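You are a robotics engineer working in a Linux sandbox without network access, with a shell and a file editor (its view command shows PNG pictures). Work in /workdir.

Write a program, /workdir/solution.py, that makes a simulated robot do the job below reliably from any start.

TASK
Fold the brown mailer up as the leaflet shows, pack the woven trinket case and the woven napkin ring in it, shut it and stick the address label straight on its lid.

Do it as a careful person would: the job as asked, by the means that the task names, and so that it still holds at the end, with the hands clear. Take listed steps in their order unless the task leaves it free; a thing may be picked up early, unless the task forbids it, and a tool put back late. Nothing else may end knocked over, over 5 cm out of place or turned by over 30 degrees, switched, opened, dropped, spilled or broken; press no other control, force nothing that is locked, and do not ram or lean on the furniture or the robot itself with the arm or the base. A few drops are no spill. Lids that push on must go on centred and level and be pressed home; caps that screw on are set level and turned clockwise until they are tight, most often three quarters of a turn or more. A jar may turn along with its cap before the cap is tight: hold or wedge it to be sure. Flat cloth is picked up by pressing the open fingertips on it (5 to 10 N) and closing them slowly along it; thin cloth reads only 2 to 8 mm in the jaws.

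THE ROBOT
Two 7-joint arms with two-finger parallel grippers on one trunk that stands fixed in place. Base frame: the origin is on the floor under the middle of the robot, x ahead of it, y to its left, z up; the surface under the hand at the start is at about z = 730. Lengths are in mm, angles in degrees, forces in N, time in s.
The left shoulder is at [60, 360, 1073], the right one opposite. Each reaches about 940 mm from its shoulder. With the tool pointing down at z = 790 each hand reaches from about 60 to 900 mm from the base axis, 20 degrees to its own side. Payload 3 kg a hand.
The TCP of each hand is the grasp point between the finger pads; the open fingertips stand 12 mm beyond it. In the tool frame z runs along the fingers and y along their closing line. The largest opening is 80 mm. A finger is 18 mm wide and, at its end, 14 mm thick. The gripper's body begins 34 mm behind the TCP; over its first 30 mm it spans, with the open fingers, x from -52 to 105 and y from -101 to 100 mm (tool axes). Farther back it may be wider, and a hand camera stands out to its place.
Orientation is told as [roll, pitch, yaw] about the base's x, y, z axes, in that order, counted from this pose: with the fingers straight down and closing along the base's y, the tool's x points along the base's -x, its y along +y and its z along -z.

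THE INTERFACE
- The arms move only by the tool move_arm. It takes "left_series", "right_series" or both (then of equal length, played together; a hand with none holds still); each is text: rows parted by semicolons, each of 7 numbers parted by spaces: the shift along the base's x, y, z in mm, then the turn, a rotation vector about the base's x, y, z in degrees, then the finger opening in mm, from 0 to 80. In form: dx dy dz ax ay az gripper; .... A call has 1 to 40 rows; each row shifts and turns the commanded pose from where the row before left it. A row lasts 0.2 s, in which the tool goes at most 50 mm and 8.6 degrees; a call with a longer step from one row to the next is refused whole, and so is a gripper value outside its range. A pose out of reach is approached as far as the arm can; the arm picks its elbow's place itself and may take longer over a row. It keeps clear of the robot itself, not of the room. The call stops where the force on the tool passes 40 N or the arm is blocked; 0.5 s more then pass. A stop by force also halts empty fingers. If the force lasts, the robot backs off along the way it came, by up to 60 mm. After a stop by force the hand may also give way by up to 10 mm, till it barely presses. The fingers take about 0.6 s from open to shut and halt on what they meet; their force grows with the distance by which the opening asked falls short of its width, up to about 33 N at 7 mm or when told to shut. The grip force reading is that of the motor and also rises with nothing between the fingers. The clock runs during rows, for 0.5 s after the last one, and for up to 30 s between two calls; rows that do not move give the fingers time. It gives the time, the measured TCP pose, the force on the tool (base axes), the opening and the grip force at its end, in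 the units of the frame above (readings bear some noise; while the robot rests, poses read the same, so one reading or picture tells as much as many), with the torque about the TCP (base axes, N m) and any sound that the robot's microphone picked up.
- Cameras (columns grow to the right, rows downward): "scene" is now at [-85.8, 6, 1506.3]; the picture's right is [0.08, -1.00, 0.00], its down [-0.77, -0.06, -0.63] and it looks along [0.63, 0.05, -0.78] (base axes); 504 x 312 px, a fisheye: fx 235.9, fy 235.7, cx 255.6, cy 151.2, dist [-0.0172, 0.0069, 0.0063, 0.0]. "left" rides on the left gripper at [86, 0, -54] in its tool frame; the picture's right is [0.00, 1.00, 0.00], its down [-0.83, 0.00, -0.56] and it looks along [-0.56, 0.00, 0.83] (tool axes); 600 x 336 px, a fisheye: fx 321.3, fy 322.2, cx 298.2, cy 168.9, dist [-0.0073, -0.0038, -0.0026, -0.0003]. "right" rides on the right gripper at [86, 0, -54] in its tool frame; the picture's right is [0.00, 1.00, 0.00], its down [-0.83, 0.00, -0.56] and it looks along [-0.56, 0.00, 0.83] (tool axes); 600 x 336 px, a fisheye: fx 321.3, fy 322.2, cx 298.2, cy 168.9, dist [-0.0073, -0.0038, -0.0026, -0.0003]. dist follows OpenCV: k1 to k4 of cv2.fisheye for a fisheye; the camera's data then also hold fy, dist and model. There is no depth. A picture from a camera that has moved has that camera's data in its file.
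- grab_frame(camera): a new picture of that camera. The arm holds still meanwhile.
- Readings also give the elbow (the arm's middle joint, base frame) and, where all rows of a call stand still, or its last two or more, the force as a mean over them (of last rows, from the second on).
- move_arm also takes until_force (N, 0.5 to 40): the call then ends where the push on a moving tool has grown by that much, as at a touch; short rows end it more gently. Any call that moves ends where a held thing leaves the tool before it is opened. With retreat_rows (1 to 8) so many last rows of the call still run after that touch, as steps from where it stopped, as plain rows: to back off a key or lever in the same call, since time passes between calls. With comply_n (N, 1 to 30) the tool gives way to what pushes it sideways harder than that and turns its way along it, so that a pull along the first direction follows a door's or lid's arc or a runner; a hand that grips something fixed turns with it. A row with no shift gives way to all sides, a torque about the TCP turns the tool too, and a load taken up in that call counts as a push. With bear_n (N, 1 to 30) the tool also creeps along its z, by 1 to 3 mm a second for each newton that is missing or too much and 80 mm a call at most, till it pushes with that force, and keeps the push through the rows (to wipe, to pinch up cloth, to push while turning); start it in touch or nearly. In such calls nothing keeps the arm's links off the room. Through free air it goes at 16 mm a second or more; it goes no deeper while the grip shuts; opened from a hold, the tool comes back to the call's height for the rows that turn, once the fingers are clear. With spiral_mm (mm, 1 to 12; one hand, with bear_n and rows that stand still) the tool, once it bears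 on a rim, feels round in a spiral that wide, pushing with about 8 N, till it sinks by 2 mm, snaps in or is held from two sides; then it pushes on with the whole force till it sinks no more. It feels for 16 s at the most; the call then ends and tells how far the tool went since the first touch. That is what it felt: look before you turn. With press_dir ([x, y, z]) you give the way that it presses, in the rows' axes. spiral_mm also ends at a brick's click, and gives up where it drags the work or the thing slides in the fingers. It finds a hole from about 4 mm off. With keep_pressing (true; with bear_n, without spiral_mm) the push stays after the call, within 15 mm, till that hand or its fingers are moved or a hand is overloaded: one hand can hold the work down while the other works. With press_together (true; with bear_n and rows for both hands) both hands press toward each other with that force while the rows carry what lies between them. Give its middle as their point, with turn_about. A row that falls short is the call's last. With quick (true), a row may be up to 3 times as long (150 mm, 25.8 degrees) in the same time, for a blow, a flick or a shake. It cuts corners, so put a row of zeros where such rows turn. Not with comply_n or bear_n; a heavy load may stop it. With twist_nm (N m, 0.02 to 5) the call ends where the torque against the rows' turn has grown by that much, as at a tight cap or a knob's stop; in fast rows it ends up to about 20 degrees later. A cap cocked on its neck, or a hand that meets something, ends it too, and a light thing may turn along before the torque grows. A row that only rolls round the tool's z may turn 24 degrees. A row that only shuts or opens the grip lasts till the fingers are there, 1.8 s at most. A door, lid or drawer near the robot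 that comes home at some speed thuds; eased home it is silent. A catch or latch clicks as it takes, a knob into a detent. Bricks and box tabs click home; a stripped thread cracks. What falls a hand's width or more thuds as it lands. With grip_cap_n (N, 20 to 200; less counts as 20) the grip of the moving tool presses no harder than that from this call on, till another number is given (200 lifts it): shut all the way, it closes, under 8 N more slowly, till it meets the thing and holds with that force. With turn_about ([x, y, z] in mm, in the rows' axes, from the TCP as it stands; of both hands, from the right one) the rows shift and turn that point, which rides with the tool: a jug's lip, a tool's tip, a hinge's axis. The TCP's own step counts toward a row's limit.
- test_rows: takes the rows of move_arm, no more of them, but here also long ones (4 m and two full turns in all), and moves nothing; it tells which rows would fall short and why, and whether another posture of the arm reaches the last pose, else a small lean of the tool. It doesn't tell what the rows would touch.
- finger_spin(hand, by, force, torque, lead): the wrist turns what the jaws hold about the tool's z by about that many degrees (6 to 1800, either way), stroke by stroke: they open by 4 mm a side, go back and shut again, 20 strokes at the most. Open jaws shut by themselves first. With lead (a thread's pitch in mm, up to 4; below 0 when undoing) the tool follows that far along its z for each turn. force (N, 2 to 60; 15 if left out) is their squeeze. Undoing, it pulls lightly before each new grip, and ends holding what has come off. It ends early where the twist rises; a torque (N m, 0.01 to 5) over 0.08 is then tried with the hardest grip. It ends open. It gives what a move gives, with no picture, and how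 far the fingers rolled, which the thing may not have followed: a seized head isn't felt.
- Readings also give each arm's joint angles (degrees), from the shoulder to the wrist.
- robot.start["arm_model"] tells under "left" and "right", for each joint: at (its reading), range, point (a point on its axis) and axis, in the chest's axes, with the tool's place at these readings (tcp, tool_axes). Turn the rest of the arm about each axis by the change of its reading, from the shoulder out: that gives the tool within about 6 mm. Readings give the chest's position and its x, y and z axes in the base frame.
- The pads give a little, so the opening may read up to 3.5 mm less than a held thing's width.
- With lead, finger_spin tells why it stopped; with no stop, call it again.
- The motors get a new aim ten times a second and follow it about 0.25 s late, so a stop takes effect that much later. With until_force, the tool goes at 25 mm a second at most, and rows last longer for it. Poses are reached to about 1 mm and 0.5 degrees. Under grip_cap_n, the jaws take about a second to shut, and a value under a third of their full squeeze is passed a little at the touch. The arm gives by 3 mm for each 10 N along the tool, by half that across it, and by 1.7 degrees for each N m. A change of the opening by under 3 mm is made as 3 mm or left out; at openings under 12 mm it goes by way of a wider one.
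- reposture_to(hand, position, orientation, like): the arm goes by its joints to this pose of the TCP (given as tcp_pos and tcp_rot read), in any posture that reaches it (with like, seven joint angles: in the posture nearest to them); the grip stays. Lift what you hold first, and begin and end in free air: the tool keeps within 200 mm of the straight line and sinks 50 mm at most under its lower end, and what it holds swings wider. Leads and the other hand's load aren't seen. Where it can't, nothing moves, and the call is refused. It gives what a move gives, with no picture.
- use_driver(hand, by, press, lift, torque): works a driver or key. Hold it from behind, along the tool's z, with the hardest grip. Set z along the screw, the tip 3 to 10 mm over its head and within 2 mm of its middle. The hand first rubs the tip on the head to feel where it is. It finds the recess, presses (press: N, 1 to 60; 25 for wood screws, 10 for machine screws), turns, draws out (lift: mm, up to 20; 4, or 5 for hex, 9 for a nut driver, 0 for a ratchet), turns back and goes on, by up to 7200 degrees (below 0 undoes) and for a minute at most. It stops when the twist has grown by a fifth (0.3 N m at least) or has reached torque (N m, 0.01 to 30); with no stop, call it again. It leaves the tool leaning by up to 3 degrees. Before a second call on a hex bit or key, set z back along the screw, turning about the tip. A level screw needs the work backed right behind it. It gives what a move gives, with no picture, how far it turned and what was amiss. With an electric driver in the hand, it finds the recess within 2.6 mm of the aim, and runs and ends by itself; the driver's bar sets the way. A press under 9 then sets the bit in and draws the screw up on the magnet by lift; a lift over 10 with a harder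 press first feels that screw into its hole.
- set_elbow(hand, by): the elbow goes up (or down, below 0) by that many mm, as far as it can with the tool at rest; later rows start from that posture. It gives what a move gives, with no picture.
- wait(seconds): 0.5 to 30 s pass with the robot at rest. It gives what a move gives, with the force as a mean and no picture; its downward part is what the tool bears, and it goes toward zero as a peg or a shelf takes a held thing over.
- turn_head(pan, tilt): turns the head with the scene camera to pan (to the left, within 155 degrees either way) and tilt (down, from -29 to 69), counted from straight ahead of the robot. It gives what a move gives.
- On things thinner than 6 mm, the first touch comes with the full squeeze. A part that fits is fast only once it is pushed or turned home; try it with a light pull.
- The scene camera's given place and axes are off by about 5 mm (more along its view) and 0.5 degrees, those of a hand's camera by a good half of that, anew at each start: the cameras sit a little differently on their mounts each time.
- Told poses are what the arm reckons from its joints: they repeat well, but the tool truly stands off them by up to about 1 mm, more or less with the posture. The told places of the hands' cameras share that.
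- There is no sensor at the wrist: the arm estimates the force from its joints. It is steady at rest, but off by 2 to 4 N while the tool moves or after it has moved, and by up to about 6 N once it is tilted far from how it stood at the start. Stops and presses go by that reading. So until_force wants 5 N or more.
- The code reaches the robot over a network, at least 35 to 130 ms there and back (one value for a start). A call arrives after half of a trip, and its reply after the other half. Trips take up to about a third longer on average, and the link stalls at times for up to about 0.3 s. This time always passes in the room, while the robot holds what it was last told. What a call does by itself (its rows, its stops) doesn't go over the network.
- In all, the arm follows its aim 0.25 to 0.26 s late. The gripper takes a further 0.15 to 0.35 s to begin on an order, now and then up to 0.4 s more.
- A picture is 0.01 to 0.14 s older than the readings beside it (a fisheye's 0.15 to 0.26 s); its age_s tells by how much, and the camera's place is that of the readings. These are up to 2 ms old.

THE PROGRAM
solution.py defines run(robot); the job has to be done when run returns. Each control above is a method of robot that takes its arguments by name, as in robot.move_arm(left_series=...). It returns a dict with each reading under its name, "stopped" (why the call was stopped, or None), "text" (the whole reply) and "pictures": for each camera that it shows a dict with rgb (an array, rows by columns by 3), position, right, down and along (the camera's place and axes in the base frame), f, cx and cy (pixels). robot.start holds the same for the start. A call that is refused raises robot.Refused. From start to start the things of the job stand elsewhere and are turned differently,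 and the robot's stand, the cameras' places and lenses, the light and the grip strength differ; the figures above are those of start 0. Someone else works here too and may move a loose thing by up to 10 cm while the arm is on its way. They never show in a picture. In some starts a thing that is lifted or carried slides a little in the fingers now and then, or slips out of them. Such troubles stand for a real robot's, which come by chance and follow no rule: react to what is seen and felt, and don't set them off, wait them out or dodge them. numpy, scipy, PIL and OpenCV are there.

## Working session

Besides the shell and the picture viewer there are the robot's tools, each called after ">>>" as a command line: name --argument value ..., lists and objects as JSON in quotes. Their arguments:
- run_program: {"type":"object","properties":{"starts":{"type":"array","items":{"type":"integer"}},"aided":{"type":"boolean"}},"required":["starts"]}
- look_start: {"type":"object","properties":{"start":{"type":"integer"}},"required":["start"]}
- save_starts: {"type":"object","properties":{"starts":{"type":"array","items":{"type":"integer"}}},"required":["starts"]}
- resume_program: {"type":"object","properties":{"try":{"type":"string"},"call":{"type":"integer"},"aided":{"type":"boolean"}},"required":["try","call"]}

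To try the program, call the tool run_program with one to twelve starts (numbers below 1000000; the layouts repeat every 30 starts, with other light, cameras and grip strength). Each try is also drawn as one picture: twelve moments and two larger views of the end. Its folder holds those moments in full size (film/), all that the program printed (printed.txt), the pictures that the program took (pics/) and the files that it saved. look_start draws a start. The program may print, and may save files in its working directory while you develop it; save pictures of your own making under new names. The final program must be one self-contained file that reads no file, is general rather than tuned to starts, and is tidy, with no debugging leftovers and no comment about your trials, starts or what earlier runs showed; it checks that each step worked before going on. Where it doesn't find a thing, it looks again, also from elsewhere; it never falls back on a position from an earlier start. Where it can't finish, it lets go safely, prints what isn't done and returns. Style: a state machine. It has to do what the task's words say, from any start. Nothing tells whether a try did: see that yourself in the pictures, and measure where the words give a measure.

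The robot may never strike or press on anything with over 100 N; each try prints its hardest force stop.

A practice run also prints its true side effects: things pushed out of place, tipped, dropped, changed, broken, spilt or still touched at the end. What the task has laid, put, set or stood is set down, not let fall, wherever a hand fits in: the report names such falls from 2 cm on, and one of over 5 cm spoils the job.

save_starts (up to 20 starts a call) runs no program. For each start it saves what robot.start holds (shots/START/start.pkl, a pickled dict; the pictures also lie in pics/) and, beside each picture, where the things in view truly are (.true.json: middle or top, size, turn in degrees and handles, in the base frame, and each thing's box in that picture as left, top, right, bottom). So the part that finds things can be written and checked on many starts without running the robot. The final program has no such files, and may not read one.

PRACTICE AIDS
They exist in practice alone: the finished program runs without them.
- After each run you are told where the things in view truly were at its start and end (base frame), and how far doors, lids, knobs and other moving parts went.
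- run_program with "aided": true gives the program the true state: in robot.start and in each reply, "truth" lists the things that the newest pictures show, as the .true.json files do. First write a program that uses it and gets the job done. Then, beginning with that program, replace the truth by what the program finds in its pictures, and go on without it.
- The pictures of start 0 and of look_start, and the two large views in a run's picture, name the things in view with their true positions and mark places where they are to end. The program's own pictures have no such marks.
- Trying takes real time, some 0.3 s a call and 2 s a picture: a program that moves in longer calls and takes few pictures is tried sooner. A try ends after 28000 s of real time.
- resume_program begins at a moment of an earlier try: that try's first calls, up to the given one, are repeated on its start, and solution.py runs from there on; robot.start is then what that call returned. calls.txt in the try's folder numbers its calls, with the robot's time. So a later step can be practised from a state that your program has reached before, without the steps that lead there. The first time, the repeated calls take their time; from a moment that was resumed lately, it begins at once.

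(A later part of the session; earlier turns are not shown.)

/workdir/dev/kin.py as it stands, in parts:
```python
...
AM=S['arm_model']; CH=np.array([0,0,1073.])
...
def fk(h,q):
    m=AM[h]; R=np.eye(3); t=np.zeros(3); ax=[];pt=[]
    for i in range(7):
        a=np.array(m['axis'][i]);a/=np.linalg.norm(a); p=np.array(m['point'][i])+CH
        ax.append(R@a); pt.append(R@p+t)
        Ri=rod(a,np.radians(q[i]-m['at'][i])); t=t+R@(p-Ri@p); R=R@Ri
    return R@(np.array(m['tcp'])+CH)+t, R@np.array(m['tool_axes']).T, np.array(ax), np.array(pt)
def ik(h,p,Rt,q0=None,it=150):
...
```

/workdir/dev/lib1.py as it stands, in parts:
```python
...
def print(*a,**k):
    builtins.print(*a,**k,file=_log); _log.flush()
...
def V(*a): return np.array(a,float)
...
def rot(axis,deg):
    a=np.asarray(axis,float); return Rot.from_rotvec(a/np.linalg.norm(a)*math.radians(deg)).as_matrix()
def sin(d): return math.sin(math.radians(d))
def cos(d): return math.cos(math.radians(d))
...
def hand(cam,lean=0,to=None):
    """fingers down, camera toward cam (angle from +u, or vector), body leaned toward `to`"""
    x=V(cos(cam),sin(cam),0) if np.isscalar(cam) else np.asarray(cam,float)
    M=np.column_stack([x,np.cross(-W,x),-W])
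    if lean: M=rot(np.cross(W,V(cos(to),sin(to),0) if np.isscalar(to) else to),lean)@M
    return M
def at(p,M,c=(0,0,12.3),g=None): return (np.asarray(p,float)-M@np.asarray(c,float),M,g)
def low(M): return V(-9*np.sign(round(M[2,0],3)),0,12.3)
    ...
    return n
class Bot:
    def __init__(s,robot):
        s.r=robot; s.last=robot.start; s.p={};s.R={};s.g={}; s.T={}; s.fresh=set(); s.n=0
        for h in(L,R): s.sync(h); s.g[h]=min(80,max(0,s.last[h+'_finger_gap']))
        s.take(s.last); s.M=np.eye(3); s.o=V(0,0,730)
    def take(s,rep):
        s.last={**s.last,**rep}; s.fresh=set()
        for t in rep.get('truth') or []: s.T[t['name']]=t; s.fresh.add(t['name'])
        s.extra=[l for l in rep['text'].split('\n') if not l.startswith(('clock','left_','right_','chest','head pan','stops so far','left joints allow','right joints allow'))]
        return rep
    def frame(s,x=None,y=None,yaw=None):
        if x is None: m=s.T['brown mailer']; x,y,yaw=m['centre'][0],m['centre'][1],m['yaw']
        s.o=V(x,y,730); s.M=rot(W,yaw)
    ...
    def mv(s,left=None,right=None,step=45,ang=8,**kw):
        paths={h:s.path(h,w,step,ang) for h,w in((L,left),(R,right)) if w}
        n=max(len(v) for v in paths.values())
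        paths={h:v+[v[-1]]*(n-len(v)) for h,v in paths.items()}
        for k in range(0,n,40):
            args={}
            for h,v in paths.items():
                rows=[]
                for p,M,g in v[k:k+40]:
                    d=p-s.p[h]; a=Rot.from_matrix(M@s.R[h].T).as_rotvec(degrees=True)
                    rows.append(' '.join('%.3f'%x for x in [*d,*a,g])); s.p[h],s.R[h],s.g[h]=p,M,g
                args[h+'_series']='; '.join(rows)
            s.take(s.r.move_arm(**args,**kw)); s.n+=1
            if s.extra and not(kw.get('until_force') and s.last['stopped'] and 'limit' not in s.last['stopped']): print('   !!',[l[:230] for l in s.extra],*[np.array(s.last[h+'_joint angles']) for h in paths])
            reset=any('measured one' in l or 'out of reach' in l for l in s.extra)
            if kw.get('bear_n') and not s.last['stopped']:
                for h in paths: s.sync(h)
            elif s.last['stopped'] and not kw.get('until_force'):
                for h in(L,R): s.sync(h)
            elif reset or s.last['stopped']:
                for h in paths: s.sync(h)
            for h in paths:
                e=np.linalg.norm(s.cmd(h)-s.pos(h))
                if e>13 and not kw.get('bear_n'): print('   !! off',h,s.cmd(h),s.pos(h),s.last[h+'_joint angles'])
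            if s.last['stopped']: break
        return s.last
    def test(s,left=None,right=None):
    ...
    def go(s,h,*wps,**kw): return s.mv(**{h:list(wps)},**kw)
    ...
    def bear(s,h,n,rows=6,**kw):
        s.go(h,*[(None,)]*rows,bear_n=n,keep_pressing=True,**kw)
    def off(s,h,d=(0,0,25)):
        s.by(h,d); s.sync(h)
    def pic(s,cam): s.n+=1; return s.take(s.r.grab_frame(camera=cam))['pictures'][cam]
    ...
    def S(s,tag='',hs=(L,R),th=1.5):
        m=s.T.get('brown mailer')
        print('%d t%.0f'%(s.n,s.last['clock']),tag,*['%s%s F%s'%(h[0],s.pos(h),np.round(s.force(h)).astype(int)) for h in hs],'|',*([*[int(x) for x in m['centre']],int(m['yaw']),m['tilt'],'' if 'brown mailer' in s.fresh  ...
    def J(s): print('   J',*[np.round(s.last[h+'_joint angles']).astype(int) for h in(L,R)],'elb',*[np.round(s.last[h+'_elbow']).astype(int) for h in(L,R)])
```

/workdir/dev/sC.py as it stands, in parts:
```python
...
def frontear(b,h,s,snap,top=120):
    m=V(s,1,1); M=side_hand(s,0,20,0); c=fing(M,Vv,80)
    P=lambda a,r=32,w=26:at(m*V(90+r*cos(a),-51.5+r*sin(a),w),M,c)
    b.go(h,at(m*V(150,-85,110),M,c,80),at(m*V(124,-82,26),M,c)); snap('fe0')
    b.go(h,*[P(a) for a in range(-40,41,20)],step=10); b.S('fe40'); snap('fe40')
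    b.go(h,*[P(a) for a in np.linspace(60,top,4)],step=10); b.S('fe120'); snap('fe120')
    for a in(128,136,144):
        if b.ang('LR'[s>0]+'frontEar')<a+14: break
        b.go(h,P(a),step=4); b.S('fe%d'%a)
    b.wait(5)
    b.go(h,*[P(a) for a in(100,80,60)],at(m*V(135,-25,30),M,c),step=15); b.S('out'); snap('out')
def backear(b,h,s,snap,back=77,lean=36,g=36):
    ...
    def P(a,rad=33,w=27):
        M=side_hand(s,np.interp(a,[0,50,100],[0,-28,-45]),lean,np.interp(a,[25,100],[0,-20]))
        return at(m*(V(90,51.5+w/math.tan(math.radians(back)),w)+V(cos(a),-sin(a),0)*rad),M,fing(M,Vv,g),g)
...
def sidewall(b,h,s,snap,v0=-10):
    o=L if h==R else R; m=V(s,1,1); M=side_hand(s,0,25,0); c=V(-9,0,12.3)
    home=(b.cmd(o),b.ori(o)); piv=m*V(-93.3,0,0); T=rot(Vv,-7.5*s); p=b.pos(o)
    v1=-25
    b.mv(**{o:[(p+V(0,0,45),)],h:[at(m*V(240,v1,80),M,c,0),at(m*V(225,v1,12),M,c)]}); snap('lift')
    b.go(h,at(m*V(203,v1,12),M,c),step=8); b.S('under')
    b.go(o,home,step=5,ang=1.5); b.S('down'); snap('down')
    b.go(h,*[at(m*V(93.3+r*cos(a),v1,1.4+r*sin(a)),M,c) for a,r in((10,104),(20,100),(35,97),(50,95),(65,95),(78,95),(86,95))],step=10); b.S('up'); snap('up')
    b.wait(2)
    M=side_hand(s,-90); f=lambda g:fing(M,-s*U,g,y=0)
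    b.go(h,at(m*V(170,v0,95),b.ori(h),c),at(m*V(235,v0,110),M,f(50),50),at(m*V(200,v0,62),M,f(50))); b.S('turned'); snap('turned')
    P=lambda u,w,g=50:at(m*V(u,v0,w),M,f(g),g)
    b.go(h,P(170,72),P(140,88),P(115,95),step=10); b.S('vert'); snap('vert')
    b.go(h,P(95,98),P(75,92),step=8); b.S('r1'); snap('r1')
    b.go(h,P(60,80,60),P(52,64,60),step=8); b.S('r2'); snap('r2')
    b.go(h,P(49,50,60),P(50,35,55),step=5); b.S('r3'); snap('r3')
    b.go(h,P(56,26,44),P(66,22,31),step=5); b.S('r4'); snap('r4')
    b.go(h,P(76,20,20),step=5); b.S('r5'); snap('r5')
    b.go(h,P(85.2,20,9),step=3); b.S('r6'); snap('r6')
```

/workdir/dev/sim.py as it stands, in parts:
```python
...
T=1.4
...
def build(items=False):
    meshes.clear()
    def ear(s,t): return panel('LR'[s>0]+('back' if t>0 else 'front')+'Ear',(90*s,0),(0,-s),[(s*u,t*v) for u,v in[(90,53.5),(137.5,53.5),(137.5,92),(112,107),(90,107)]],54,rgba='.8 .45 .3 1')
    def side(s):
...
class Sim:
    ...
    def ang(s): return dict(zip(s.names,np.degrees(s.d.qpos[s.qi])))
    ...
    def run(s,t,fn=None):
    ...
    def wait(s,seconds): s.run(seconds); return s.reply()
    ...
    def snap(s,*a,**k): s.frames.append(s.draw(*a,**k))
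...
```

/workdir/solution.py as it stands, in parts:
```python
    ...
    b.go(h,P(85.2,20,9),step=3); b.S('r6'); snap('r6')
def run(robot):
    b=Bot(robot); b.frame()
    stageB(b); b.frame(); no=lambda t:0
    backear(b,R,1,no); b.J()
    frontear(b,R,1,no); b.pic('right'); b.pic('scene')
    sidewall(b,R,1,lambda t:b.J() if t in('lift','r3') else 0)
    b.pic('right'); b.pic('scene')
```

```bash
cd /workdir/dev; ./L 250
```

```text
15:22:59
== 028_start0
   !! ['left hand out of reach, approached as far as the arm can: row 6 (row 6: joint 3, 6 at its end (1 is at the shoulder); short by 11.0 mm and 0.0 degrees)'] [-108.1  -33.4  163.9  157.    -0.6  -33.   -25.9] [  -3.3   42.7   31.1  117.1    1.9  
4 t10 held l[-65.6 -82.5  22.8] F[1 0 0] r[40.7 96.8 18. ] F[ 4  0 19] | 410 -30 732 -84 0  
   J [-108  -33  164  157   -1  -33  -26] [  -3   44   31  117    1   38 -146] elb [ 156  139 1293] [ 331 -331 1253]
5 t12 touch l[-64.9 -72.1  16.9] F[-2 -1 -1] r[40.7 97.  18. ] F[ 4  1 18] | 410 -30 732 -84 0  
[ -61.  -110.9    6.8]
   !! ['left hand out of reach, approached as far as the arm can: row 1 (row 1: joint 3, 6 at its end (1 is at the shoulder); short by 8.0 mm and 1.0 degrees)'] [-109.5  -34.6  163.4  155.7   -2.7  -33.   -25.4]
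6 t13 30 l[-64.6 -72.3  18. ] F[-2  1 -1] r[40.7 97.  18. ] F[ 4  1 18] | 410 -30 732 -84 0  
   !! ['left hand out of reach, approached as far as the arm can: row 9 (row 9: joint 3 at its end (1 is at the shoulder); short by 7.0 mm and 0.0 degrees)'] [-130.1   -8.4  165.   153.2  -33.8   -7.5  -17.1]
7 t15 70 l[-67.1  17.7 152.1] F[ 0 -1 -1] r[40.4 99.1 17.7] F[ 3  5 16] | 439 -24 776 -87 59  back=58 front=5.8
   !! ['left hand out of reach, approached as far as the arm can: row 1 (row 1: joint 3 at its end (1 is at the shoulder); short by 8.0 mm and 4.0 degrees)'] [-130.2   -8.5  165.   153.2  -33.9   -7.7  -17. ]
8 t16 90 l[-66.8  17.2 151.3] F[ 0 -1 -1] r[40.4 99.  17.7] F[ 3  5 16] | 439 -24 776 -87 59  back=58 front=5.7
   J [-130   -8  165  153  -34   -8  -17] [  -3   44   31  117    1   38 -146] elb [ 157  278 1374] [ 331 -331 1253]
   !! off left [-66.8  17.2 151.3] [-78.8  31.8 153.2] [-134.2, -8.5, 166.5, 153.1, -34.3, -8.1, -17.5]
9 t17 pinch l[-78.8  31.8 153.2] F[17 -6  3] r[33.4 93.6 18.3] F[-12  -3  18] | 456 -12 783 -91 82  back=82 front=-9
5.0
   !! ['left hand out of reach, approached as far as the arm can: row 1 (row 1: joint 3 at its end (1 is at the shoulder); short by 16.0 mm and 8.0 degrees)'] [-129.1   -8.5  163.9  153.1  -33.7   -7.6  -16.8]
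12 t21 120 l[-67.2  19.2 151.9] F[-1  0  0] r[281.2 151.2 162.8] F[-1  0  0] | 466 -23 787 -84 66  back=61 front=5.5
   !! ['left hand out of reach, approached as far as the arm can: row 1 (row 1: joint 3 at its end (1 is at the shoulder); short by 17.0 mm and 8.0 degrees)'] [-129.2   -8.5  164.   153.1  -33.7   -7.6  -16.8]
13 t22 140 l[-67.2  19.2 151.8] F[-1  0  0] r[281.3 151.3 162.7] F[-1  0  0] | 466 -23 787 -84 66  back=61 front=5.5
14 t28 hold l[-67.2  19.2 151.8] F[-1  0  0] r[281.3 151.3 162.7] F[-1  0  0] | 466 -23 787 -84 66  back=61 front=5.5
   !! ['left hand out of reach, approached as far as the arm can: row 1 (row 1: joint 3 at its end (1 is at the shoulder); short by 17.0 mm and 8.0 degrees)'] [-129.2   -8.5  164.   153.1  -33.7   -7.6  -16.8]
15 t29 75 l[-67.2  19.2 151.8] F[-1  0  0] r[281.3 151.3 162.8] F[-1  0  0] | 466 -23 787 -84 66  back=61 front=5.5
   !! ['left hand out of reach, approached as far as the arm can: row 1 (row 1: joint 3 at its end (1 is at the shoulder); short by 18.0 mm and 4.0 degrees)'] [-125.7   -9.1  160.7  153.3  -33.3   -8.3  -16.7]
16 t31 flat l[-67.3  16.6 148.8] F[0 1 1] r[281.3 151.2 162.8] F[-1  0  0] | 465 -23 784 -84 65  back=60 front=6.6
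   J [-126   -9  161  153  -33   -8  -17] [ -20   16   25  128    4   41 -139] elb [ 156  273 1373] [ 222 -381 1356]
   !! ['stopped in row 5 (right hand): the force on the tool passed its limit at 45 N (the readings are from after the stop); the commanded pose is now the measured one'] [ -21.4   34.4   34.2  130.9   40.3   27.7 -127.2]
18 t34 be0 l[-75.6 -35.7 150. ] F[-6  1  1] r[165.5  53.7  47.3] F[ 6 -2  6] | 477 -7 788 -83 55  front=16 Rinner=-10 Rtop=-19
19 t37 be45 l[-75.2 -36.1 150.7] F[-5 -1  2] r[112.3  12.3  40.7] F[6 2 4] | 481 -17 800 -84 46  back=38 front=25 Rinner=21 Router=-96 Rtop=65
20 t39 be90 l[-82.3 -37.1 147.8] F[-24  -2   2] r[88.3  4.7 41.1] F[22  1 -1] | 475 -11 795 -86 50  back=43 front=22 RfrontEar=21 Rinner=21 Router=-130 Rtop=94
   !! ['stopped in row 2 (left hand): the force on the tool passed its limit at 40 N (the readings are from after the stop); the commanded pose is now the measured one'] [ -38.3   59.8   65.7  137.6   65.9  -15.2 -114.2]
21 t40 be110 l[-89.1 -34.1 148.5] F[-6 -1  2] r[82.1  7.  40.6] F[ 6 -2  1] | 476 -4 794 -85 53  back=46 front=18 RfrontEar=14 Rinner=17 Router=-132 Rtop=99
22 t41 be118 l[-96.9 -33.8 148.1] F[-29  -1   2] r[72.8 11.4 43.5] F[30  0 -2] | 476 3 795 -86 52  back=46 front=18 RfrontEar=24 Rinner=17 Router=-140 Rtop=101
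23 t47 held l[-96.8 -33.7 148.1] F[-30   0   2] r[72.6 11.5 43.5] F[30  0  0] | 476 3 795 -86 52  back=46 front=18 RfrontEar=24 Rinner=17 Router=-140 Rtop=101
24 t48 back l[-86.8 -34.9 148.6] F[-1  0  0] r[110.7  10.9  42.4] F[-3 -2  1] | 476 -8 796 -85 52  back=46 front=19 RfrontEar=10 Rinner=9 Router=-87 Rtop=62
25 t49 out l[-86.8 -35.2 148.5] F[ 1  1 -2] r[161.6  10.9  63. ] F[-1 -1  0] | 475 -8 796 -85 52  front=19 RfrontEar=10 Rinner=9 Router=-83 Rtop=58
   J [-123   -8  156  155  -34   -8  -18] [ -32   31   48  142   55   15 -114] elb [ 152  281 1376] [ 270 -417 1317]
27 t53 fe40 l[-86.8 -31.  149.7] F[-1  3  0] r[118.7 -78.2  38.7] F[ 1 -6  0] | 503 -2 831 -83 16  back=29 front=56 RfrontEar=10 Rinner=9 Router=-108 Rtop=65
28 t56 fe120 l[-87.9 -32.  149.8] F[-3  2  1] r[ 78.8 -70.5  37.9] F[ 5 -3  1] | 500 -2 837 -84 10  back=30 front=65 RfrontEar=62 Rinner=11 Router=-137 Rtop=72
30 t63 out l[-87.1 -32.7 148.8] F[0 3 1] r[138.8 -71.7  42. ] F[-2 -3  2] | 499 -3 836 -84 10  back=30 front=66 RfrontEar=34 Rinner=6.8 Router=-88 Rtop=49
   J [-128    2  164  157  -17    1  -32] [ -24   29   33  146   49   12 -138] elb [ 120  319 1391] [ 272 -405 1317]
34 t66 under l[-84.4 -35.4 193.6] F[ 1 -1 -1] r[216.4 -25.2  20.7] F[ 0 -1  2] | 477 -1 836 -84 49  front=23 RfrontEar=34 Rinner=5.5 Router=-68 Rtop=45
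35 t68 down l[-87.  -36.7 149.5] F[-1  1  2] r[216.3 -24.8  20.5] F[-1 -1  2] | 481 -2 800 -84 41  front=31 RfrontEar=34 Rinner=7.1 Router=-70 Rtop=56
36 t72 up l[-87.  -36.8 148.6] F[-2  0  2] r[113.  -24.2 104.4] F[ 1 -2  1] | 481 -2 800 -84 41  front=31 RfrontEar=34 Rinner=7.1 Router=-70 Rtop=56
38 t79 turned l[-87.4 -36.4 148.8] F[-1 -1  0] r[226.   -9.2  75.1] F[ 1 -2  1] | 482 -1 800 -84 41  front=31 RfrontEar=34 Rinner=7.1 Router=-68 Rtop=56
39 t82 vert l[-87.4 -36.9 148.7] F[-2 -2  0] r[140.1  -9.1 108.3] F[3 2 1] | 481 -1 800 -85 41  front=31 RfrontEar=162 Rinner=7.1 Router=-69 Rtop=56
40 t83 r1 l[-93.4 -36.6 148. ] F[-16  -4   2] r[106.5  -9.5 106.7] F[20 -2 10] | 480 5 798 -84 42  front=30 RfrontEar=172 Rinner=7.1 Router=-61 Rtop=56
   !! ['stopped in row 3 (right hand): the force on the tool passed its limit at 42 N (the readings are from after the stop); the commanded pose is now the measured one'] [ 18.5  14.2  10.4 142.2  -4.4  25.5  26.6]
41 t84 r2 l[-101.8  -37.7  146.7] F[-10  -1   3] r[103.2  -9.  102.4] F[ 8 -1  6] | 477 14 795 -85 42  front=31 RfrontEar=166 Rinner=7.1 Router=-49 Rtop=56
42 t88 r3 l[-96.7 -41.5 142.3] F[ 4 -2 -9] r[73.8 -8.  51.8] F[-3  1 16] | 479 35 789 -87 27  front=55 RbackEar=2.6 RfrontEar=165 Rinner=3.6 Router=9 Rtop=26
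   J [-126   -7  160  157  -23   -6  -29] [ 23  24   8 139  -9  17  34] elb [ 149  284 1378] [ 241 -270 1330]
43 t89 r4 l[-95.1 -41.9 141.6] F[  9  -1 -13] r[74.5 -6.3 41.4] F[-10   0  18] | 482 34 791 -87 25  front=60 RfrontEar=164 Rinner=5.2 Router=7.4 Rtop=35
44 t90 r5 l[-97.3 -42.  144.3] F[ 2 -2 -5] r[83.3 -7.1 34.2] F[-2  4  8] | 484 38 799 -84 23  front=67 RfrontEar=172 Rinner=5.4 Router=-6.8 Rtop=43
45 t92 r6 l[-96.8 -43.2 145.1] F[ 2 -2 -4] r[86.6 -7.6 33.8] F[-1  5  5] | 483 39 799 -83 23  front=65 RfrontEar=172 Rinner=4.8 Router=-5.6 Rtop=38
```

```bash
cd /workdir/dev; cat > t6.py <<'EOF'
from lib1 import *
import kin
np.set_printoptions(precision=0,suppress=True)
def swivel(h,p,M):
    """all postures for this pose, by elbow swivel"""
    out=[]
    q=np.array(kin.AM[h]['at'],float); P0,M0,_,_=kin.fk(h,q); rv=Rot.from_matrix(M@M0.T).as_rotvec()
    for s in np.linspace(0.1,1,10): q,e,m,pt=kin.ik(h,P0+(p-P0)*s,Rot.from_rotvec(rv*s).as_matrix()@M0,q,14)
    return q,e,m,pt[3]
for x,y,yaw in[(410,-30,-84),(330,-30,-90),(330,-80,-90)]:
  B=rot(W,yaw); O=V(x,y,730)
  for u,lean in[(-40,10),(-62,18),(-62,0),(-62,-10)]:
    M=rot(U,18)@hand(180,lean,180); print(x,y,u,lean,*swivel(L,O+B@V(u,-79,12),B@M))
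print(kin.AM[L]['range'],kin.AM[L]['at'])
EOF
python3 t6.py
```

```text
410 -30 -40 10 [  46.   30.    1.  135. -115.    9.   75.] 6.310817994538078e-13 38.90417043434735 [ 217.  195. 1307.]
410 -30 -62 18 [ 88.  42. -36. 154. -22. -33.  -2.] 15.895070512429607 0.0 [ 116.  102. 1265.]
410 -30 -62 0 [ 44.  27.   3. 141. -87.  16.  48.] 4.585932903643541e-13 33.12956249590323 [ 212.  206. 1317.]
410 -30 -62 -10 [ 42.  27.   9. 140. -66.  27.  31.] 6.168996352734169e-13 33.96561319373555 [ 211.  204. 1317.]
330 -30 -40 10 [  35.   27.   18.  144. -120.   18.   78.] 2.5199523600614227e-13 30.333204778223575 [ 219.  215. 1318.]
330 -30 -62 18 [  10.   31.   38.  148. -141.   25.   87.] 7.063159507337658e-13 22.972006204633033 [ 268.  271. 1309.]
330 -30 -62 0 [ 39.  25.  15. 147. -97.  21.  58.] 3.422181908030701e-13 26.733435317614124 [ 205.  214. 1327.]
330 -30 -62 -10 [ 42.  25.  17. 147. -75.  28.  41.] 1.7514845799622074e-13 27.274427655600647 [ 196.  207. 1327.]
330 -80 -40 10 [  47.   29.   11.  137. -109.   15.   71.] 2.982078823250621e-13 36.55848959252549 [ 203.  185. 1309.]
330 -80 -62 18 [  27.   31.   27.  141. -135.   20.   89.] 8.654177273389444e-13 29.14914045468572 [ 243.  222. 1306.]
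330 -80 -62 0 [ 46.  27.  13. 142. -86.  21.  51.] 3.970571643493856e-13 32.47626362501569 [ 197.  192. 1317.]
330 -80 -62 -10 [ 46.  28.  16. 140. -66.  31.  36.] 3.7555881596187126e-13 34.08006654167164 [ 193.  186. 1315.]
[[-164.0, 164.0], [-99.0, 99.0], [-164.0, 164.0], [6.0, 174.0], [-164.0, 164.0], [-33.0, 179.0], [-209.0, 119.0]] [5.55, 4.46, -0.96, 116.59, 0.03, 58.97, 4.53]
```

```bash
cd /workdir/dev; cat > sB.py <<'EOF'
HB=V(0,51.5,1.4)
def dirn(phi): return V(0,-cos(phi),sin(phi))
def stageB(b,work,u=-68,snap=lambda *a:0):
    G=lambda lean:hand(180,lean,180); Mr=lambda rho,lean=10:rot(U,rho)@G(lean)
    MH=hand(72,26,50); ph=V(40,101,2.8)
    b.mv([at((u,-120,120),Mr(18,-8),g=80)],[at(ph+V(100,0,150),hand(0),g=0),at(ph+V(0,0,60),MH,low(MH))])
    def push(phi,r):
        lean=np.interp(phi,[20,75],[-8,8]); return at(HB+V(u,0,0)+dirn(phi)*r,Mr(18,lean),V(0,-40,12.3)+G(lean).T@W*14)
    b.mv([push(0,170)],[at(ph+V(0,0,8),MH,low(MH))],step=25)
    b.go(R,at(ph-V(0,0,3),MH,low(MH)),until_force=6); b.bear(R,18); b.S('held'); b.J(); snap('held')
    b.go(L,push(0,153),until_force=5,step=3); b.S('touch')
    b.go(L,*[push(p,158) for p in(0,2,4,6,9,12,16,20,25,30)],*[push(p,159) for p in range(35,76,5)]); b.S('70'); snap('70')
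    grip=lambda phi,rho,r=130:at(HB+V(u,0,0)+dirn(phi)*103+dirn(90-rho)*(r-103),Mr(rho))
    b.go(L,grip(90,0),step=10,ang=5); b.S('90'); b.J(); snap('90')
    b.go(L,(None,None,0)); b.S('pinch'); print(b.last['left_finger_gap']); snap('pinch')
    b.off(R,(0,15,20)); b.go(R,at((100,170,60),MH),at((280,100,170),hand(30,10,20)))
    b.go(L,*[grip(p,90-p,129) for p in(95,100,105,110,115,120,125,130,135,139,143)]); b.S('140'); snap('140')
    b.wait(6); b.S('hold')
    b.go(L,*[grip(p,90-p,130) for p in range(140,94,-5)],grip(90,0,132),grip(82,8,133)); b.S('82')
    b.frame(*work)
    b.go(L,grip(82,8,133),step=20); b.S('moved'); b.J()
    b.go(L,grip(77,13,130),*[grip(p,p/5.5,128.5) for p in range(70,-1,-5)]); b.S('flat'); b.J(); snap('flat')
EOF
python3 - <<'EOF'
s=open('lib1.py').read()
s=s.replace("            if s.last['stopped']: break\n","            if s.strict and (any('out of reach' in l for l in s.extra) or 'limit' in (s.last['stopped'] or '')): s.S('ABORT'); raise Abort()\n            if s.last['stopped']: break\n").replace("class Bot:\n","class Abort(Exception): pass\nclass Bot:\n    strict=True\n")
s+='''def run(robot):
    try: main(Bot(robot))
    except Abort: print('aborted')
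'''
open('lib1.py','w').write(s)
s=open('sC.py').read()
s=s.replace("P(60,80,60),P(52,64,60)","P(60,80,70),P(52,64,70)").replace("P(49,50,60),P(50,35,55)","P(49,50,70),P(50,35,66)").replace("P(56,26,44)","P(56,26,56)").replace("P(66,22,31)","P(66,22,38)").replace("P(76,20,20)","P(76,20,22)")
s=s.replace("for a in(128,136,144):\n        if b.ang('LR'[s>0]+'frontEar')<a+14: break\n        b.go(h,P(a),step=4); b.S('fe%d'%a)","b.go(h,P(132),step=6); b.S('fe132')")
open('sC.py','w').write(s)
EOF
sed -i "s/54,rgba='.8 .45 .3 1')/54,rgba='.8 .45 .3 1',lim=(-5,175))/" sim.py
cat > e24.py <<'EOF'
def main(b):
    b.frame()
    stageB(b,(490,-40,-90)); b.frame(); no=lambda t:0
    backear(b,R,1,no); b.J()
    frontear(b,R,1,no); b.pic('right'); b.pic('scene')
    sidewall(b,R,1,lambda t:b.J() if t in('lift','r3') else 0)
    b.pic('right'); b.pic('scene')
EOF
cat lib1.py sB.py sC.py e24.py > ../solution.py
```

```text
(no output)
```

>>> run_program --starts '[0]' --aided true

```text
start 0: the program ran to its end; ended at 99 s after 47 calls; force stops 0; side effects: order box front is still touched; order box right side is still touched; order box right inner is still touched; picture: runs/029_start0/film.png
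truly, at the start (base frame, mm): brown mailer middle [410.0, -30.0, 731.0], turned -84.0 degrees; woven trinket case middle [421.0, 275.0, 741.0], turned -167.0 degrees; brown mailer inside top [414.0, -30.0, 733.0], turned -84.0 degrees; woven napkin ring middle [534.0, 216.0, 740.0], turned 26.0 degrees; address label middle [689.0, -242.0, 805.0], turned -92.0 degrees; label feeder middle [732.0, -243.0, 767.0], turned -92.0 degrees; brown mailer right lid wing middle [578.0, -116.0, 731.0], turned to 0.0 degrees (shut 90.0, open 0.0); brown mailer right back ear middle [499.0, -134.0, 731.0], turned to 0.0 degrees (shut 90.0, open 0.0); brown mailer right inner wall middle [429.0, -214.0, 731.0], turned to -0.0 degrees (shut 90.0, open 0.0); brown mailer right wall top middle [425.0, -183.0, 731.0], turned to -0.0 degrees (shut 90.0, open 0.0); brown mailer right outer wall middle [422.0, -152.0, 731.0], turned to -0.0 degrees (shut 90.0, open 0.0); brown mailer lid middle [567.0, -14.0, 731.0], turned to -0.0 degrees (shut 90.0, open 0.0); brown mailer tuck flap middle [642.0, -6.0, 731.0], turned to -0.0 degrees (shut 90.0, open 0.0); brown mailer back wall middle [489.0, -22.0, 731.0], turned to -0.0 degrees (shut 90.0, open 0.0); brown mailer right front ear middle [343.0, -150.0, 731.0], turned to -0.0 degrees (shut 90.0, open 0.0); brown mailer left lid wing middle [557.0, 88.0, 731.0], turned to 0.0 degrees (shut 90.0, open 0.0)
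truly, at the end (base frame, mm): brown mailer middle [491.0, -42.0, 731.0], turned -90.0 degrees; woven trinket case middle [421.0, 275.0, 741.0], turned -167.0 degrees; brown mailer inside top [495.0, -42.0, 733.0], turned -90.0 degrees; woven napkin ring middle [534.0, 216.0, 740.0], turned 26.0 degrees; address label middle [689.0, -242.0, 805.0], turned -92.0 degrees; brown mailer right inner wall middle [491.0, -124.0, 766.0], turned to 118.6 degrees (shut 90.0, open 0.0); brown mailer right outer wall middle [491.0, -135.0, 760.0], turned to 90.0 degrees (shut 90.0, open 0.0); brown mailer right front ear middle [462.0, -132.0, 759.0], turned to 89.5 degrees (shut 90.0, open 0.0); brown mailer right wall top middle [491.0, -132.0, 791.0], turned to 48.6 degrees (shut 90.0, open 0.0); brown mailer left front ear middle [440.0, 71.0, 759.0], turned to -0.0 degrees (shut 90.0, open 0.0); brown mailer right back ear middle [531.0, -132.0, 765.0], turned to 89.4 degrees (shut 90.0, open 0.0); brown mailer front wall middle [439.0, -41.0, 760.0], turned to 89.2 degrees (shut 90.0, open 0.0); brown mailer left outer wall middle [492.0, 80.0, 732.0], turned to 0.6 degrees (shut 90.0, open 0.0); brown mailer left wall top middle [492.0, 112.0, 732.0], turned to -0.0 degrees (shut 90.0, open 0.0); brown mailer back wall middle [553.0, -42.0, 758.0], turned to 69.3 degrees (shut 90.0, open 0.0); brown mailer right lid wing middle [580.0, -145.0, 832.0], turned to -0.3 degrees (shut 90.0, open 0.0)
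truly, parts that move: brown mailer right lid wing turns from 90 (shut) to 0 (open) degrees: 0 at the start, -0.3 to 0.6 on the way, -0.3 at the end; brown mailer right back ear turns from 90 (shut) to 0 (open) degrees: 0 at the start, 0 to 133.8 on the way, 89.4 at the end; brown mailer right inner wall turns from 90 (shut) to 0 (open) degrees: -0 at the start, -0 to 118.8 on the way, 118.6 at the end; brown mailer right wall top turns from 90 (shut) to 0 (open) degrees: -0 at the start, -0 to 61.1 on the way, 48.6 at the end; brown mailer right outer wall turns from 90 (shut) to 0 (open) degrees: -0 at the start, -1 to 90.5 on the way, 90 at the end; brown mailer lid turns from 90 (shut) to 0 (open) degrees: -0 at the start, -0 to 6.1 on the way, 0.4 at the end; brown mailer tuck flap turns from 90 (shut) to 0 (open) degrees: -0 at the start, -0 to -0 on the way, 0 at the end; brown mailer back wall turns from 90 (shut) to 0 (open) degrees: -0 at the start, -0 to 138.7 on the way, 69.3 at the end
```

```bash
cd /workdir/dev; ./L 250
```

```text
15:32:36
== 029_start0
4 t10 held l[-66.7 -80.2  11.9] F[-1  1  1] r[40.4 97.  17.8] F[ 5 -2 20] | 410 -30 732 -84 0  
   J [ 32  28  18 141 -74  29  37] [  -3   44   30  117    1   39 -146] elb [ 231  223 1316] [ 331 -330 1253]
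5 t11 touch l[-66.8 -70.6  12.3] F[-1  1  0] r[40.3 97.  17.8] F[ 5 -3 20] | 410 -30 732 -84 0  
6 t16 70 l[-70.2  48.9 164.3] F[-1 -2 -2] r[40. 98. 18.] F[ 4  0 20] | 448 -25 783 -85 73  back=71 front=4.7 lid=2.2
7 t17 90 l[-70.2  51.1 143.6] F[-1  0  0] r[39.9 97.9 17.7] F[ 4  0 20] | 448 -25 781 -85 73  back=73 front=3.9
   J [ -5  14  40 141  -4  21 -46] [  -3   44   31  117    1   38 -146] elb [ 202  318 1364] [ 331 -330 1253]
8 t18 pinch l[-70.1  51.6 143.6] F[-1 -2  0] r[39.8 97.8 17.7] F[ 3  0 19] | 461 -24 783 -85 88  back=88 front=2.3
2.9
11 t25 140 l[-71.1 167.1  90.4] F[-3  3 10] r[282.7 100.3 182.3] F[ 0 -1  1] | 503 -19 768 -84 144  back=138 Louter=-2.1 lid=6.1
12 t31 hold l[-71.  166.9  90. ] F[-3  2 10] r[282.7 100.4 182.2] F[ 0 -1  2] | 503 -19 768 -84 145  back=139 LbackEar=-1.9 Louter=-2.1 lid=5.8
13 t34 82 l[-70.6  31.5 144. ] F[ 0  3 -1] r[282.7 100.6 182. ] F[0 0 0] | 455 -24 784 -84 82  back=81
14 t36 moved l[-70.4  31.7 145. ] F[ 1 -1 -1] r[260.6  49.5 182.3] F[-1  0  2] | 535 -39 785 -90 82  back=80
   J [  2  21  31 132 -18  19 -44] [ -21    6   26  138   11   41 -130] elb [ 236  310 1344] [ 172 -364 1380]
15 t40 flat l[-70.1 -50.9  40.5] F[-1 -1  6] r[260.3  49.5 182.4] F[ 0 -1  2] | 492 -39 731 -90 0  back=70 front=89
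   J [  8  31  25 138 -24  10 -36] [ -21    6   26  138   11   41 -130] elb [ 278  291 1306] [ 172 -364 1380]
17 t43 be0 l[-68.9 -52.9  40.5] F[0 0 6] r[132.4  41.7  37.4] F[0 1 1] | 491 -39 731 -90 0  front=90 RbackEar=5.7
18 t45 be45 l[-69.1 -52.9  40.6] F[0 0 6] r[112.7  11.3  42.5] F[2 0 2] | 491 -39 732 -90 0  front=90 RbackEar=54
19 t47 be90 l[-69.2 -52.8  40.5] F[-2  0  4] r[82.9  3.4 43.8] F[ 2 -1  2] | 492 -39 732 -90 0  back=76 front=90 RbackEar=105
20 t48 be110 l[-69.1 -52.8  40.5] F[0 0 4] r[70.3  6.2 43.7] F[ 1 -2  2] | 492 -39 731 -90 0  back=72 front=89 RbackEar=122
21 t49 be118 l[-69.1 -52.7  40.5] F[0 0 4] r[62.3 10.2 43.4] F[ 1 -4  4] | 493 -39 731 -89 0  back=69 front=89 RbackEar=134
22 t54 held l[-69.1 -52.6  40.5] F[-1  0  6] r[62.4 10.3 43.5] F[ 1 -4  3] | 493 -39 731 -89 0  back=69 front=89 RbackEar=133
23 t56 back l[-69.5 -53.5  40.4] F[2 1 4] r[111.7  10.5  43.1] F[-1 -3  2] | 491 -39 732 -90 0  front=89 RbackEar=77
24 t57 out l[-69.3 -53.4  40.4] F[-1 -1  7] r[162.1  11.1  62.3] F[-2 -1  2] | 491 -39 731 -90 0  front=89 RbackEar=77
   J [  9  31  25 138 -24  10 -36] [ -24   27   38  140   68   20 -120] elb [ 278  290 1306] [ 265 -394 1325]
26 t61 fe40 l[-68.9 -52.7  40.3] F[0 4 6] r[119.7 -78.3  38.1] F[ 2 -4  0] | 494 -38 732 -88 0  front=89 RbackEar=77 RfrontEar=54
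27 t63 fe120 l[-69.4 -53.2  40.3] F[-2  3  4] r[ 78.5 -70.2  38.4] F[2 0 0] | 492 -38 731 -90 0  front=89 RbackEar=77 RfrontEar=140
28 t64 fe132 l[-69.4 -53.2  40.2] F[-1  3  6] r[ 73.5 -73.8  38.5] F[1 0 1] | 491 -39 732 -90 0  back=70 front=89 RbackEar=77 RfrontEar=150
30 t72 out l[-69.3 -53.4  40.1] F[1 3 6] r[139.5 -71.8  42.8] F[ 0 -1  2] | 491 -39 732 -90 0  front=89 RbackEar=77 RfrontEar=87
   J [  1  24  34 140 -19  15 -40] [ -18   27   27  145   58   15 -142] elb [ 252  309 1332] [ 269 -391 1322]
34 t75 under l[-71.5 -53.5  84.2] F[-5  0  1] r[219.5 -23.4  20.8] F[ 7 -1  1] | 486 -37 754 -90 25  front=65 RbackEar=77 RfrontEar=87
35 t77 down l[-70.5 -53.7  40.4] F[-5 -2  7] r[217.6 -23.8  20.4] F[6 1 2] | 490 -38 731 -91 0  back=70 front=90 RfrontEar=87 Rinner=6.2 Router=6.0 Rtop=6.6
36 t81 up l[-69.4 -52.9  40.2] F[-1  0  4] r[114.2 -24.6 103.8] F[2 0 2] | 492 -39 732 -90 0  front=89 RbackEar=83 RfrontEar=88 Rinner=8 Router=76 Rtop=18
38 t88 turned l[-68.9 -52.9  40.2] F[ 1 -1  6] r[225.1  -9.8  75.4] F[0 0 2] | 492 -39 732 -90 0  back=70 front=89 RfrontEar=87 Rinner=3.3 Router=39 Rtop=10
39 t90 vert l[-69.1 -52.9  40.2] F[0 1 4] r[141. -10. 108.] F[2 0 0] | 492 -39 732 -90 0  front=89 RbackEar=83 RfrontEar=88 Rinner=8.0 Router=76 Rtop=19
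40 t92 r1 l[-69.3 -52.8  40.2] F[-1  0  5] r[101.2  -9.8 105.3] F[6 1 1] | 492 -39 732 -90 0  front=89 RbackEar=92 RfrontEar=90 Rinner=14 Router=90 Rtop=31
41 t94 r2 l[-69.3 -52.9  40.2] F[-1  1  3] r[87.8 -9.5 77.4] F[ 1 -2  3] | 492 -39 731 -90 0  front=89 RbackEar=98 RfrontEar=90 Rinner=26 Router=90 Rtop=61
42 t96 r3 l[-69.3 -52.9  40.1] F[-1  0  5] r[83.  -9.5 48.6] F[ 0 -1  5] | 492 -39 731 -90 0  back=70 front=89 RbackEar=95 RfrontEar=89 Rinner=68 Router=90 Rtop=59
   J [  9  31  25 138 -24  10 -36] [ 25  24   3 139  -4  17  32] elb [ 278  290 1306] [ 243 -268 1328]
43 t97 r4 l[-67.9 -52.7  40. ] F[2 1 4] r[84.  -9.4 36.4] F[-3 -3  6] | 492 -40 731 -90 0  back=70 front=89 RbackEar=89 RfrontEar=89 Rinner=97 Router=88 Rtop=53
44 t98 r5 l[-66.6 -53.   40.1] F[7 3 2] r[85.1 -9.8 34.3] F[-6  0  5] | 491 -42 731 -90 0  back=69 front=89 RbackEar=89 RfrontEar=89 Rinner=110 Router=89 Rtop=48
45 t99 r6 l[-66.9 -53.   40.1] F[5 3 2] r[88.8 -9.8 34.2] F[-4 -2  4] | 491 -42 731 -90 0  back=69 front=89 RbackEar=90 RfrontEar=90 Rinner=119 Router=90 Rtop=48
```

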